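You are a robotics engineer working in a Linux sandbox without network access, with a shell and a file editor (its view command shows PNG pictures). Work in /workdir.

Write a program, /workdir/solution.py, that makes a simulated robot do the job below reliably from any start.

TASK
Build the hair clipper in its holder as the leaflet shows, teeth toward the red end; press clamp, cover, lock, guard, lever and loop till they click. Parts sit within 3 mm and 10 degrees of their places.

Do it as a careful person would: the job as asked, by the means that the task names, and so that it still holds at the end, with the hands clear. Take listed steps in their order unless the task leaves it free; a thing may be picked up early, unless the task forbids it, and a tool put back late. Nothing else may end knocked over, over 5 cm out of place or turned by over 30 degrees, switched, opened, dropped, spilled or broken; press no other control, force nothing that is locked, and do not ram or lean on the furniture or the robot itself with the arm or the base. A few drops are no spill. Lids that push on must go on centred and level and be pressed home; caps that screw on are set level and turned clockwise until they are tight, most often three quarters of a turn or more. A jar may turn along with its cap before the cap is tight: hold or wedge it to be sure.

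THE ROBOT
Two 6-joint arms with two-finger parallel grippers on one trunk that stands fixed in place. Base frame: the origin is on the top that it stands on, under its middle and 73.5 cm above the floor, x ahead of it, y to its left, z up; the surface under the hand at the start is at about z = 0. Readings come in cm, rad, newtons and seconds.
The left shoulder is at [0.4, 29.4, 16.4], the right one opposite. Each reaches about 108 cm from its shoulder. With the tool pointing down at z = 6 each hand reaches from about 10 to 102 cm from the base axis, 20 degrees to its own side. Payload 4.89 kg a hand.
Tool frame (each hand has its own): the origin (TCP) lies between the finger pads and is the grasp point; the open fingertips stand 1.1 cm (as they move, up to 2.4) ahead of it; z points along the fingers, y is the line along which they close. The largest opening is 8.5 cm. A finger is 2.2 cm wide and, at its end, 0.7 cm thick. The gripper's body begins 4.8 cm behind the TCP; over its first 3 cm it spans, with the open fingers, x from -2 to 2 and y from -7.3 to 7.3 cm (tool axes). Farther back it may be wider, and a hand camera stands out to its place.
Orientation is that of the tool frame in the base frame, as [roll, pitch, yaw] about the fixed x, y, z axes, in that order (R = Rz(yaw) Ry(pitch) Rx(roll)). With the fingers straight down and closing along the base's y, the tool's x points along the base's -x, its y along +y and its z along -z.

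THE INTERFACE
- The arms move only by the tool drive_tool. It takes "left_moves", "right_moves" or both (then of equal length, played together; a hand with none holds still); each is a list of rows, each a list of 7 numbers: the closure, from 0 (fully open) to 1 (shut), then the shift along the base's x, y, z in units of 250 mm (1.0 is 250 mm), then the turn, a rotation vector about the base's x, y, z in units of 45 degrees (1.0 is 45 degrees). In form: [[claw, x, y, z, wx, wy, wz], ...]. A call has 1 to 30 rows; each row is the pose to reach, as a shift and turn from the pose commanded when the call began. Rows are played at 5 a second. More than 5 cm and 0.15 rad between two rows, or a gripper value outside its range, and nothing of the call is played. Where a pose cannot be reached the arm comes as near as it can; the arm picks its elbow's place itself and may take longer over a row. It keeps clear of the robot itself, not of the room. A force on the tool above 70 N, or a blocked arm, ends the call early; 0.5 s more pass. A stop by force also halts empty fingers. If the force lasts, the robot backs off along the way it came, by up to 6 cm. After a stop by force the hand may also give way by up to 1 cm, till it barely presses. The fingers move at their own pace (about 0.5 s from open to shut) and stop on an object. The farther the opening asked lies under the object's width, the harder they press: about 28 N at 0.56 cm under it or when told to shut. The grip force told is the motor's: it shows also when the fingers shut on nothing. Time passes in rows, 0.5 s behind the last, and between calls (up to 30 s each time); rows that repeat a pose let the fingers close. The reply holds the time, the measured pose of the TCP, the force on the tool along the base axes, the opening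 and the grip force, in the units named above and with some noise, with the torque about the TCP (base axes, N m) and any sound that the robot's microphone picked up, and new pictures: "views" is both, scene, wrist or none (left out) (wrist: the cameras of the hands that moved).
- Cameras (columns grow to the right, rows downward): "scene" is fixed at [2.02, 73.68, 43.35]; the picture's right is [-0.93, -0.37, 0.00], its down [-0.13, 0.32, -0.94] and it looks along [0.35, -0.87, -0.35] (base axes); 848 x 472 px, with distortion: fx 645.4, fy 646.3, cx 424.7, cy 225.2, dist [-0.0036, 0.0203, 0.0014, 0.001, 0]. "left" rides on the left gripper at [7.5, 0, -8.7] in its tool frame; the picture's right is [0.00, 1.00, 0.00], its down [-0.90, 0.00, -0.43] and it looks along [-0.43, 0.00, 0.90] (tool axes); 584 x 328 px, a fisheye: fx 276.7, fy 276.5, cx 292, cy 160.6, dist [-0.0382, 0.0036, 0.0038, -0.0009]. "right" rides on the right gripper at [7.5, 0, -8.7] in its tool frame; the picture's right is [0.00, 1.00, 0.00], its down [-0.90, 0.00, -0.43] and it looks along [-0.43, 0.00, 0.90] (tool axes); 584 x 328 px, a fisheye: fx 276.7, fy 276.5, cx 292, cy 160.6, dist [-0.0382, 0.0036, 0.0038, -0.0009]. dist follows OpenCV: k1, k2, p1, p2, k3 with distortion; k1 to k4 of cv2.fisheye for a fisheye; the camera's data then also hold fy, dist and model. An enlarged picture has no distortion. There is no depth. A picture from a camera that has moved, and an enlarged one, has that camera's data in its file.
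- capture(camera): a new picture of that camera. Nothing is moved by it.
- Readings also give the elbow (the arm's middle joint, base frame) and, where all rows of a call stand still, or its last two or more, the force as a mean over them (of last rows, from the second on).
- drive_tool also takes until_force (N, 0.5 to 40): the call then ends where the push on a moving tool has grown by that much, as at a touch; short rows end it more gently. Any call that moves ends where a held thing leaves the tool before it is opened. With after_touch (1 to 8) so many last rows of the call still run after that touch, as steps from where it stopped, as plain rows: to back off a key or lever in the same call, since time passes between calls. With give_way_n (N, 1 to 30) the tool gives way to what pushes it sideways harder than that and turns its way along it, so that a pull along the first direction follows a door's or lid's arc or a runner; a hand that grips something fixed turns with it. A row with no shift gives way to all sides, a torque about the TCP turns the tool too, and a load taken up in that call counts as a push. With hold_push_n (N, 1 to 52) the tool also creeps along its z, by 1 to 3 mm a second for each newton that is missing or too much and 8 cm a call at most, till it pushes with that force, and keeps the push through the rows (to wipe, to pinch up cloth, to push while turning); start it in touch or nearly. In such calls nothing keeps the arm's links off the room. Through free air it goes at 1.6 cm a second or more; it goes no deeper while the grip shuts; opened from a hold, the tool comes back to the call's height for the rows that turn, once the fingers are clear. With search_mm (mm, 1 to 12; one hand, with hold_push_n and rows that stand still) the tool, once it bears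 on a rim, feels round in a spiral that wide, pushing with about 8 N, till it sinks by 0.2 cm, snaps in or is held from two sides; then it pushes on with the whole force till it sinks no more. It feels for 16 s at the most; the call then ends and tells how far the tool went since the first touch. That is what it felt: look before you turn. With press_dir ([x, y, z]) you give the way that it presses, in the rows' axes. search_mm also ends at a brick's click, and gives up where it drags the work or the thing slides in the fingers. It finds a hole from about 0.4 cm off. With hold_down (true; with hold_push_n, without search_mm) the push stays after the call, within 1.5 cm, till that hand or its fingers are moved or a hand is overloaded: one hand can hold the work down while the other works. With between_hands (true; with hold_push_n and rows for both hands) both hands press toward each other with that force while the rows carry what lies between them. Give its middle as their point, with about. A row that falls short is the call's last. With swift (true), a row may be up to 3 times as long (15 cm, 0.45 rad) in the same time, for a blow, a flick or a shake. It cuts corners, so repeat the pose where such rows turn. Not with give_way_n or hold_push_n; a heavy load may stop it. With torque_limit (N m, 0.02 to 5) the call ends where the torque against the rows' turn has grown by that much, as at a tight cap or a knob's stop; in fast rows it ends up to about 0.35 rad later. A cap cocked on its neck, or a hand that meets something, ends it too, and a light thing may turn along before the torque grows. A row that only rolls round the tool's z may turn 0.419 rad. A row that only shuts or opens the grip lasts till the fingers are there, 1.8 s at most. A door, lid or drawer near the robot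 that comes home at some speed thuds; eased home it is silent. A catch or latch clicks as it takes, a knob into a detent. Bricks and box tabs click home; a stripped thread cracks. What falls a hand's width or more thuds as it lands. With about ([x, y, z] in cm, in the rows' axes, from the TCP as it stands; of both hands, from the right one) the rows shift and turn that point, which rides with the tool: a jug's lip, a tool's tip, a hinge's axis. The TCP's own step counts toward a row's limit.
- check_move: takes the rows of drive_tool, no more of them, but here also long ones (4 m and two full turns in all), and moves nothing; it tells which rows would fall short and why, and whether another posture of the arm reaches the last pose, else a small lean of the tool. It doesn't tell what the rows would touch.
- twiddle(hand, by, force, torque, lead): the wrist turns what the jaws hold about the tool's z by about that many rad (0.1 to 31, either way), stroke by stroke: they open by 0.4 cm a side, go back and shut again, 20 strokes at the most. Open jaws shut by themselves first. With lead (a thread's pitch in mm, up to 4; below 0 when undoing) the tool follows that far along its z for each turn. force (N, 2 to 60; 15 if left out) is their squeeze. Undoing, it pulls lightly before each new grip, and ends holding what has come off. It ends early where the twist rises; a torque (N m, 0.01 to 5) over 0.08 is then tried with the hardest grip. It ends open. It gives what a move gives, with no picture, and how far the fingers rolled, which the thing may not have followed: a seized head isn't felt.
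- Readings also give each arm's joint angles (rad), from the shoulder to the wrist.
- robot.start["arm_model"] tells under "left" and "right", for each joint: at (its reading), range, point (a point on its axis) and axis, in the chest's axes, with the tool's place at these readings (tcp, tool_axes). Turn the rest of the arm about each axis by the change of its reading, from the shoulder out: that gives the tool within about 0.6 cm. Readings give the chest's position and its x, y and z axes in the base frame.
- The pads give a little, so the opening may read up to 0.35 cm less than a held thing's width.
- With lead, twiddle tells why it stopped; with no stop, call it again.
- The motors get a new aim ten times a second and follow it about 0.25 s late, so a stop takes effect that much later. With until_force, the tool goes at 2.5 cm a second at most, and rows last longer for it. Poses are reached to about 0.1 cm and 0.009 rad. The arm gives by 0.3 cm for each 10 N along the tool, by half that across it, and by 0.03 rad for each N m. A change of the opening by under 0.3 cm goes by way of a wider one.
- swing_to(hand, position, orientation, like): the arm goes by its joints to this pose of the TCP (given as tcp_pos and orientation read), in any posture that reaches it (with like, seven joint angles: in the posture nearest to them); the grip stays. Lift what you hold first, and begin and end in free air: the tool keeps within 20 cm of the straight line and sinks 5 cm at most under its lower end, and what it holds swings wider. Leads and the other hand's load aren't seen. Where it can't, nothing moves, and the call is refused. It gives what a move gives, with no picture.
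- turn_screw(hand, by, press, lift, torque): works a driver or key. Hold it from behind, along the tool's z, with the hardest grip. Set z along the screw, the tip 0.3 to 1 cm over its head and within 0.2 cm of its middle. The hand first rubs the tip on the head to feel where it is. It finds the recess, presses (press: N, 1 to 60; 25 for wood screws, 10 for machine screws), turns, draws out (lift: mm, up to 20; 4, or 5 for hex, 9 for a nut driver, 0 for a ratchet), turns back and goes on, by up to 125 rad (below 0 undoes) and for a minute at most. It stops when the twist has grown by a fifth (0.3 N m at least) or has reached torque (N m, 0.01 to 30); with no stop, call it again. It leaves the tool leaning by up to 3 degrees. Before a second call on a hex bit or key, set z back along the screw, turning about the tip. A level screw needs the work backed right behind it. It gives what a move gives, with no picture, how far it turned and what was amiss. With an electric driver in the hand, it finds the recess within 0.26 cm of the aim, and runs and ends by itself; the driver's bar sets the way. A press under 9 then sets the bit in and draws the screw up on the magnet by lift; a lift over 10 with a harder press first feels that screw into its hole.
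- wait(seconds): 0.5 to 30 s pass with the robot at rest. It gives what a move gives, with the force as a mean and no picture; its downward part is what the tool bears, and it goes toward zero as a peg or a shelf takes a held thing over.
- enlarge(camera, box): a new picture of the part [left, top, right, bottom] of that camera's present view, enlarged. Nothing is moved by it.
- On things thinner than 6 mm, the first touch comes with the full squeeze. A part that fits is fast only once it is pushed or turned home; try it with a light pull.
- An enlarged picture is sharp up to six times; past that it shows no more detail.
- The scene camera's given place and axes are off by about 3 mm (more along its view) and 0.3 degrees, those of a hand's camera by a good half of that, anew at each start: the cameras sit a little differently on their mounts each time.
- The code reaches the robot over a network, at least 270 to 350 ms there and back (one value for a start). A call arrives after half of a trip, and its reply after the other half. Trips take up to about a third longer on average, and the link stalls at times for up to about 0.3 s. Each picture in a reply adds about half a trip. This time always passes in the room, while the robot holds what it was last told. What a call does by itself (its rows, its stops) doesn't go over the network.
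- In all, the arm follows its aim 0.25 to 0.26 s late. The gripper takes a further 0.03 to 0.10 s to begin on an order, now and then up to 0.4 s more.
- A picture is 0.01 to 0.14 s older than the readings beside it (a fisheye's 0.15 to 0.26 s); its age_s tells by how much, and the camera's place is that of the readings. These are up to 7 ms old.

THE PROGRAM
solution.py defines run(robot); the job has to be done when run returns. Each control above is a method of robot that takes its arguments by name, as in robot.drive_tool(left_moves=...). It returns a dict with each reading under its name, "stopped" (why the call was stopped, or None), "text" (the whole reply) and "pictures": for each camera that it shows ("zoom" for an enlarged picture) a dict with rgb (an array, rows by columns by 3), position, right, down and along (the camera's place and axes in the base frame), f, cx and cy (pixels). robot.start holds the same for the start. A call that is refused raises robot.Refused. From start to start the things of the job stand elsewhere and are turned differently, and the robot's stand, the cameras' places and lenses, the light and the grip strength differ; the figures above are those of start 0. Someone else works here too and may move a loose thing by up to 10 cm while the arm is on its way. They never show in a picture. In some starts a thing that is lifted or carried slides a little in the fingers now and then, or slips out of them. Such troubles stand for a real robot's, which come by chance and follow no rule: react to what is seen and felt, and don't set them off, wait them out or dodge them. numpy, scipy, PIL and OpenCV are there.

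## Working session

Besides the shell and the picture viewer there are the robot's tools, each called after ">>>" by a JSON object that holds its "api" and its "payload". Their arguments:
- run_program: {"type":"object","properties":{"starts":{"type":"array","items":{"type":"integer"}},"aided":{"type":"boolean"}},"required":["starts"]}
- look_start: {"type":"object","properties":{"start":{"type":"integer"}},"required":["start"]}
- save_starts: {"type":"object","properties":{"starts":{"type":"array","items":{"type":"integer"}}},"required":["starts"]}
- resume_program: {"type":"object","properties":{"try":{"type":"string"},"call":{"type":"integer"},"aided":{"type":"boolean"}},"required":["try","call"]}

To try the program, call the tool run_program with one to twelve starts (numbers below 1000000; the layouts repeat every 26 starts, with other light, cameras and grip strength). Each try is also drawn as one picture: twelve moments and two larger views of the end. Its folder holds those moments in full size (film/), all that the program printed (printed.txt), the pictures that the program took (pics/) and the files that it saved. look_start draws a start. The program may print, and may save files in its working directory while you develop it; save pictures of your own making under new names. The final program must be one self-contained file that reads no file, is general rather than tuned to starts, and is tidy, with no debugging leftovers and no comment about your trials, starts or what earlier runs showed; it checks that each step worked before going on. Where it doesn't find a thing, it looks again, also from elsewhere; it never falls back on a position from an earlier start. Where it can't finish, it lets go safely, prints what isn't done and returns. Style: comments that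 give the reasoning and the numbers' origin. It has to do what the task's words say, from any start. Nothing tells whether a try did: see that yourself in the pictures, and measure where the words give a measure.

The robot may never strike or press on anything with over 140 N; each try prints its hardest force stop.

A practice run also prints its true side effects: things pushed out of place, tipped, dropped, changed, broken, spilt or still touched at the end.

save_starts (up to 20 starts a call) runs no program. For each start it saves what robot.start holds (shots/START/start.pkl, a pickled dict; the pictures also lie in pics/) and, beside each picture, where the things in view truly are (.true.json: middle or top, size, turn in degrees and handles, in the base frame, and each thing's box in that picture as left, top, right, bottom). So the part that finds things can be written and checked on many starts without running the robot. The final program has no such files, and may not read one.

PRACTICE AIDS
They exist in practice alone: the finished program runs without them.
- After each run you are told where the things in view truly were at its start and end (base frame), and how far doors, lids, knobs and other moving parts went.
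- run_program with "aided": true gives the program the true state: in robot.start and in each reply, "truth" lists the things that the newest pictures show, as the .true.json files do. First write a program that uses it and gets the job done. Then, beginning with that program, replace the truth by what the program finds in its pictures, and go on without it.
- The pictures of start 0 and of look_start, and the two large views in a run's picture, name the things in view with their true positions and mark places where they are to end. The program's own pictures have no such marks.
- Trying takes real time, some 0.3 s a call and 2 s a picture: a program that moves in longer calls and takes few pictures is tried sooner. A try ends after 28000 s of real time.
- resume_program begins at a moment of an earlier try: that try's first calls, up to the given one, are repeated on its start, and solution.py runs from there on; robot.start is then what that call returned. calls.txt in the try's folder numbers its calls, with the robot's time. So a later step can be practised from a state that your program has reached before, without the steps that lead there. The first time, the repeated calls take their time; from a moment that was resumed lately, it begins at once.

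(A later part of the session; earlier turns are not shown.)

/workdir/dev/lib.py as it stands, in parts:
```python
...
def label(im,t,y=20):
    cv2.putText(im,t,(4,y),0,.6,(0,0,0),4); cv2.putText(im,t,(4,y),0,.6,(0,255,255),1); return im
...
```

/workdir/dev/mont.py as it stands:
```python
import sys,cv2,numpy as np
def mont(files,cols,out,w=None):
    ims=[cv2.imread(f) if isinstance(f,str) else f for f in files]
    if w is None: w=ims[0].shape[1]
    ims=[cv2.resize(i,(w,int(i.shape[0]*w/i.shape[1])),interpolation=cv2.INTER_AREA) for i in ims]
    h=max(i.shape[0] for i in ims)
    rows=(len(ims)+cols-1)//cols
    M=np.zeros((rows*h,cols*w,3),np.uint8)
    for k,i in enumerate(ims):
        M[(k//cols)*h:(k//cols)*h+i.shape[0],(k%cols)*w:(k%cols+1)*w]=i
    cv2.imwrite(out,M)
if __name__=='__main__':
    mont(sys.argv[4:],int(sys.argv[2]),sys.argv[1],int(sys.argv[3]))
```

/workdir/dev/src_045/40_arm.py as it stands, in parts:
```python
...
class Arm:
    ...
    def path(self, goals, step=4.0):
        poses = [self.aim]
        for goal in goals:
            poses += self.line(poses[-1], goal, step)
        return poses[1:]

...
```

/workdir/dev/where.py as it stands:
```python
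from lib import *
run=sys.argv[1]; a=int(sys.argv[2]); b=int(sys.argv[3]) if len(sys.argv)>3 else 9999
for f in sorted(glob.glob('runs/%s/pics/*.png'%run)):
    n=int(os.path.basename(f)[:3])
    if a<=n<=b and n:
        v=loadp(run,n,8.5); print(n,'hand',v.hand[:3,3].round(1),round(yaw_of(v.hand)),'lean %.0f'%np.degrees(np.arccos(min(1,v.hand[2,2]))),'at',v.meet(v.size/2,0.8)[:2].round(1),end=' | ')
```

```bash
cd /workdir && cat > dev/pm2.py <<'EOF'
from lib import *
items=[a.split(':') for a in sys.argv[3:]]
cols,w=int(sys.argv[1]),int(sys.argv[2])
ims=[]
for s,n in items:
    fs=sorted(glob.glob('runs/045_start%s/pics/*_zoom.png'%s)); 
    f=[f for f in fs if int(os.path.basename(f)[:3])>=int(n)][0]
    ims.append(label(cv2.resize(cv2.imread(f),(w,w),interpolation=cv2.INTER_AREA),'%s:%s'%(s,os.path.basename(f)[:3])))
mont(ims,cols,'v/a.png')
EOF
python3 dev/where.py 045_start162 84 135; echo; python3 dev/where.py 045_start162 305 345; echo;  python3 dev/where.py 045_start163 184 220; echo; python3 dev/where.py 045_start171 94 200; echo; python3 dev/where.py 045_start169 95 165
```

```text
86 hand [32.1 13.4 34. ] 0 lean 0 at [31.1 -6.4] | 88 hand [ 32.1 -12.6  34. ] 0 lean 0 at [31.2  7.2] | 91 hand [44.1 -9.8 13.1] -24 lean 0 at [43.  -9.4] | 95 hand [43.6 -8.5  5.7] 61 lean 0 at [43.1 -9.4] | 99 hand [43.9 -9.4 13. ] -29 lean 0 at [42.9 -8.9] | 101 hand [37.3 -9.1 34. ] 0 lean 0 at [41.4 -9.2] | 106 hand [ 39.7 -17.3  13.1] 155 lean 0 at [ 40.7 -17.8] | 111 hand [ 40.9 -18.    5.7] -25 lean 0 at [ 40.  -17.6] | 117 hand [ 40.9 -17.9   3.1] -25 lean 0 at [ 40.  -17.6] | 121 hand [32.  13.6 34. ] 0 lean 0 at [31.1 -6.3] | 123 hand [ 32.  -12.5  34. ] 0 lean 0 at [31.1  7.2] | 125 hand [29.9 -2.9 34. ] 0 lean 0 at [34.2 -2.9] | 128 hand [27.4  3.4 11.1] -1 lean 30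 at [21.   3.3] | 132 hand [22.9  3.4  5.3] -2 lean 30 at [21.1  3.4] | 
308 hand [32.  13.6 33.9] 0 lean 0 at [31.  -6.5] | 310 hand [ 31.9 -12.4  33.9] 0 lean 0 at [31.2  7.1] | 313 hand [ 46.1 -35.8  12.4] -166 lean 0 at [ 47.1 -35.6] | 316 hand [ 45.9 -35.7   5.7] -166 lean 0 at [ 46.  -35.6] | 324 hand [ 46.  -35.7   2.4] -167 lean 0 at [ 47.1 -35.4] | 327 hand [32.  13.4 33.8] 0 lean 0 at [31.1 -6.6] | 329 hand [ 32.  -12.7  33.9] 0 lean 0 at [31.2  7.2] | 331 hand [ 36.2 -23.1  33.8] 0 lean 0 at [ 40.4 -23.1] | 334 hand [ 45.7 -34.9  12.4] -168 lean 1 at [ 46.6 -34.5] | 338 hand [ 45.7 -34.9   5.6] -168 lean 1 at [ 45.7 -34.7] | 
184 hand [30.1  2.9 11.4] -90 lean 0 at [29.9  1.4] | 186 hand [27.1 -7.5 34. ] 0 lean 0 at [26.3 12.1] | 188 hand [27.2 18.4 33.9] 0 lean 0 at [26.4 -1.9] | 192 hand [35.3 23.7 13.4] 46 lean 0 at [35.  23.1] | 195 hand [35.2 23.4  5.9] 46 lean 0 at [35.1 23.1] | 200 hand [35.3 23.5  3.5] 46 lean 0 at [35.3 23.3] | 203 hand [27.1 -7.6 34. ] 0 lean 0 at [26.1 11.9] | 206 hand [27.1 18.4 34. ] 0 lean 0 at [26. -2.] | 208 hand [29.  22.8 34. ] 0 lean 0 at [33.2 22.6] | 212 hand [40.5 33.   7.2] 62 lean 60 at [35.  22.7] | 216 hand [35.5 23.5  5.8] 62 lean 0 at [35.2 23.2] | 
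94 hand [34.9 -9.7 10.4] -90 lean 0 at [33.4 -9.3] | 96 hand [31.9  3.3 33.9] 0 lean 0 at [ 31.1 -16.8] | 98 hand [ 31.8 -22.7  34.1] 0 lean 0 at [31.4 -3.2] | 103 hand [25.6  4.  13.1] 152 lean 0 at [26.6  4. ] | 107 hand [27.1  3.2  5.8] -30 lean 0 at [26.3  3.4] | 116 hand [27.2  3.2  3.1] -29 lean 1 at [26.4  3.3] | 120 hand [31.8  3.4 34.1] 0 lean 0 at [ 31.3 -16.8] | 122 hand [ 31.9 -22.6  34.3] 0 lean 0 at [31.3 -3.2] | 124 hand [26.3 -5.1 34.2] 0 lean 0 at [30.4 -5.5] | 126 hand [24.9  7.9 49.9] 90 lean 0 at [12.7  9.4] | 127 hand [24.9  7.9 49.9] 90 lean 0 at [54.9  8.2] | 131 hand [34.1 45.7 50. ] -90 lean 0 at [ 9.8 37.4] | 132 hand [34.1 45.7 50. ] -90 lean 0 at [50.9 37.1] | 136 hand [24.7 -7.9 50. ] -90 lean 0 at [11.7 -9.7] | 137 hand [24.7 -7.9 50. ] -90 lean 0 at [54.2 -8.2] | 141 hand [ 33.7 -38.5  50.2] 90 lean 0 at [  9.5 -39.7] | 142 hand [ 33.7 -38.5  50.2] 90 lean 0 at [ 52.3 -38.8] | 146 hand [22.4  9.2 11. ] 27 lean 30 at [27.4 11.4] | 149 hand [26.3 11.1  5.2] 27 lean 30 at [27.5 11.4] | 157 hand [27.  11.4  3.2] 27 lean 30 at [27.5 11.4] | 167 hand [20.3  9.4 13. ] 27 lean 0 at [19.7  8.7] | 170 hand [19.2  9.8  5.9] 117 lean 0 at [20.   9.1] | 180 hand [19.4  9.8  3. ] 118 lean 0 at [20.   9.2] | 184 hand [32.   3.2 34.3] 0 lean 0 at [ 31.2 -16.6] | 186 hand [ 32.  -22.7  34. ] 0 lean 0 at [31.3 -3.1] | 189 hand [24.7 -4.8 33.9] 0 lean 0 at [29.2 -5.1] | 192 hand [25.9  5.  13. ] 73 lean 0 at [26.1  3.9] | 195 hand [26.6  4.   5.8] -16 lean 0 at [25.8  4. ] | 
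97 hand [32.  13.5 34.1] 0 lean 0 at [31.6 -6.2] | 99 hand [ 31.9 -12.4  33.9] 0 lean 0 at [31.5  7.5] | 102 hand [17.7 14.  13. ] 33 lean 0 at [17.  13.6] | 106 hand [16.6 14.5  5.8] 126 lean 0 at [17.2 13.8] | 115 hand [16.6 14.4  3.1] 126 lean 0 at [17.  13.9] | 120 hand [31.8 13.5 34. ] 0 lean 0 at [31.7 -6.2] | 122 hand [ 32.  -12.5  33.9] 0 lean 0 at [31.6  7.5] | 124 hand [24.3  3.9 33.9] 0 lean 0 at [28.7  3.9] | 127 hand [24.9  8.1 50. ] 90 lean 0 at [12.1  9.9] | 128 hand [24.9  8.1 50. ] 90 lean 0 at [54.2  8.7] | 132 hand [34.  46.1 50. ] -90 lean 0 at [10.6 37.4] | 133 hand [34.  46.1 50. ] -90 lean 0 at [51.5 37. ] | 137 hand [25.2 -8.  50.1] -90 lean 0 at [12.4 -9.5] | 138 hand [25.2 -8.  50.1] -90 lean 0 at [54.7 -8. ] | 142 hand [ 34.3 -38.5  50.1] 90 lean 0 at [  9.6 -39.8] | 143 hand [ 34.3 -38.5  50.1] 90 lean 0 at [ 52.5 -38.8] | 146 hand [28.6  5.  13.1] 162 lean 0 at [29.5  4.7] | 150 hand [28.4  5.   5.7] 164 lean 0 at [29.1  4.8] | 157 hand [28.5  5.   3.1] 164 lean 0 at [29.1  4.8] | 161 hand [35.2  0.5  8.3] -90 lean 0 at [35.2 -1.8] | 
```

```bash
cd /workdir && python3 dev/pm2.py 6 260 162:117 162:125 162:324 162:331 163:200 163:208 167:92 167:123 167:279 167:287 169:115 169:146 169:569 169:577 169:592 169:600 169:677 169:688 171:116 171:146 171:180 171:189
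```

```text
(no output)
```

View /workdir/v/a.png

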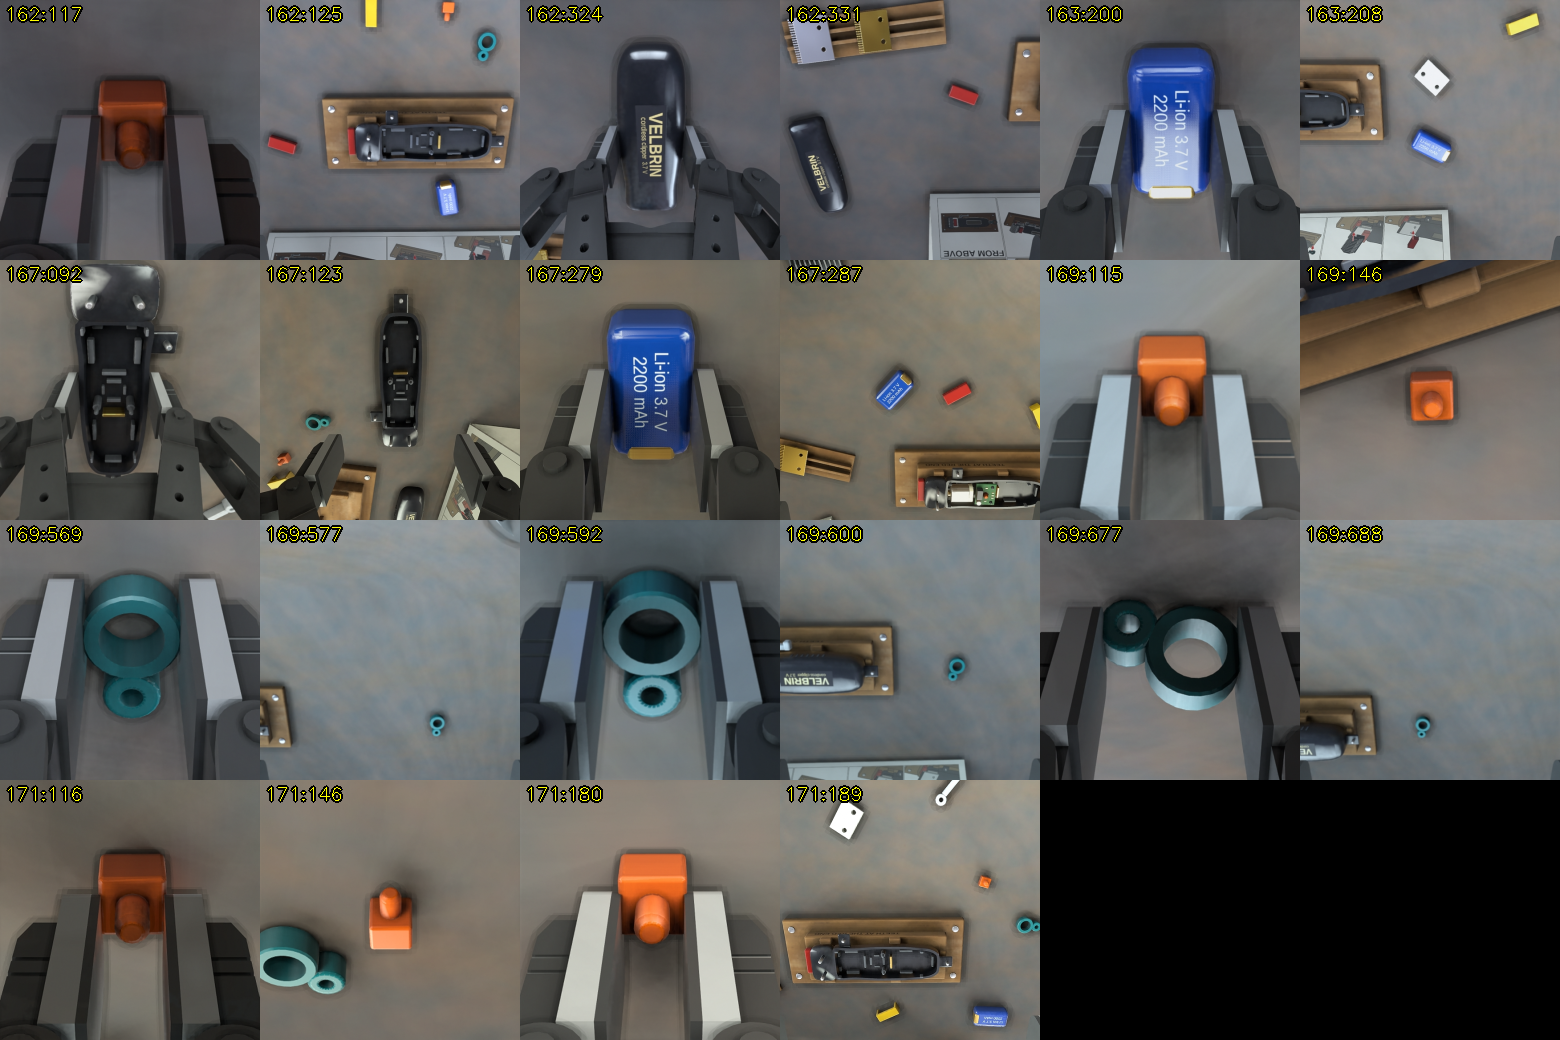

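View /workdir/runs/045_start169/film.png

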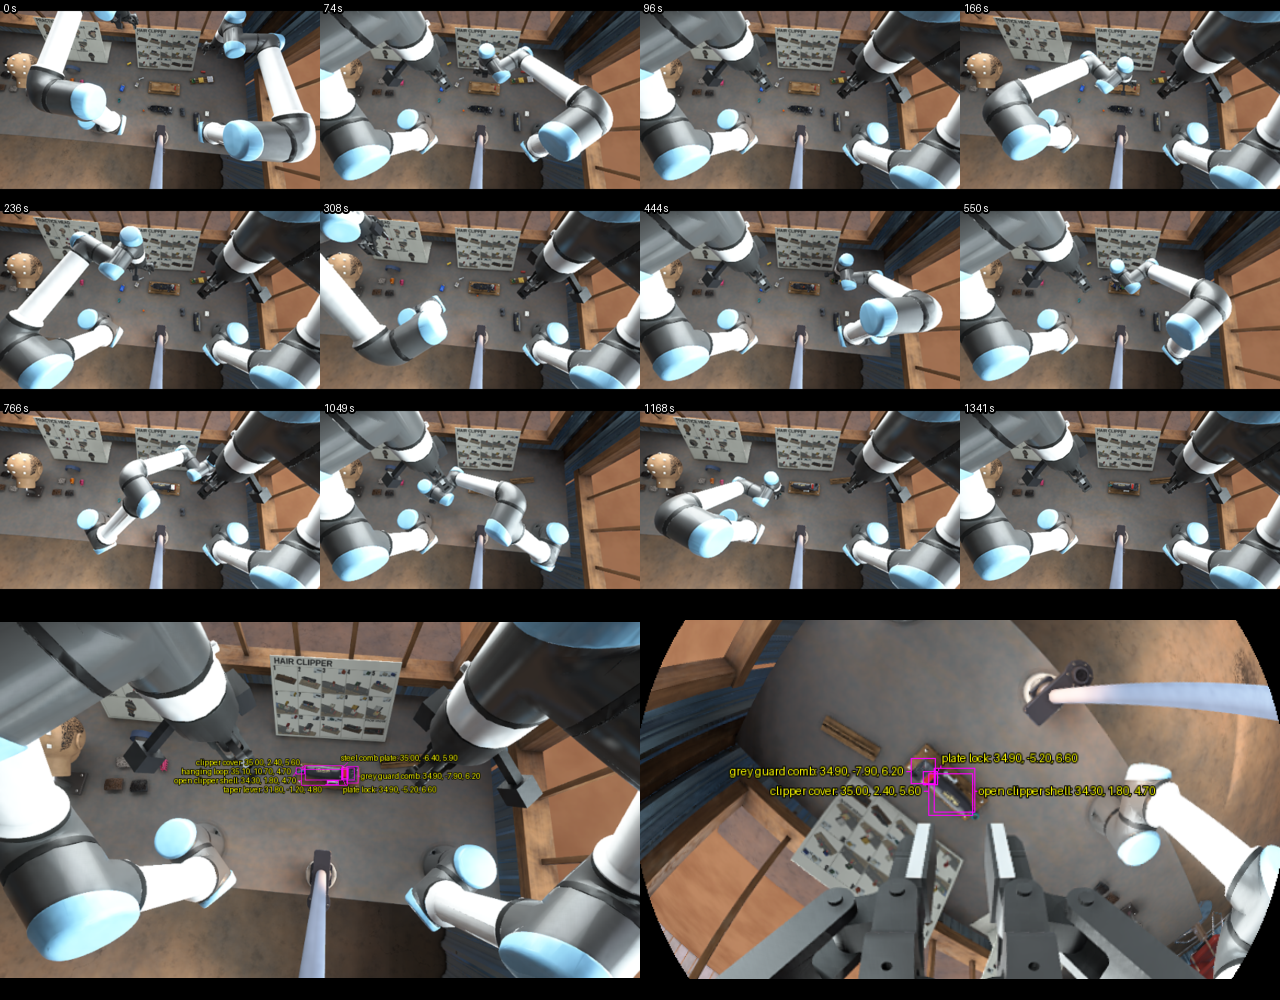

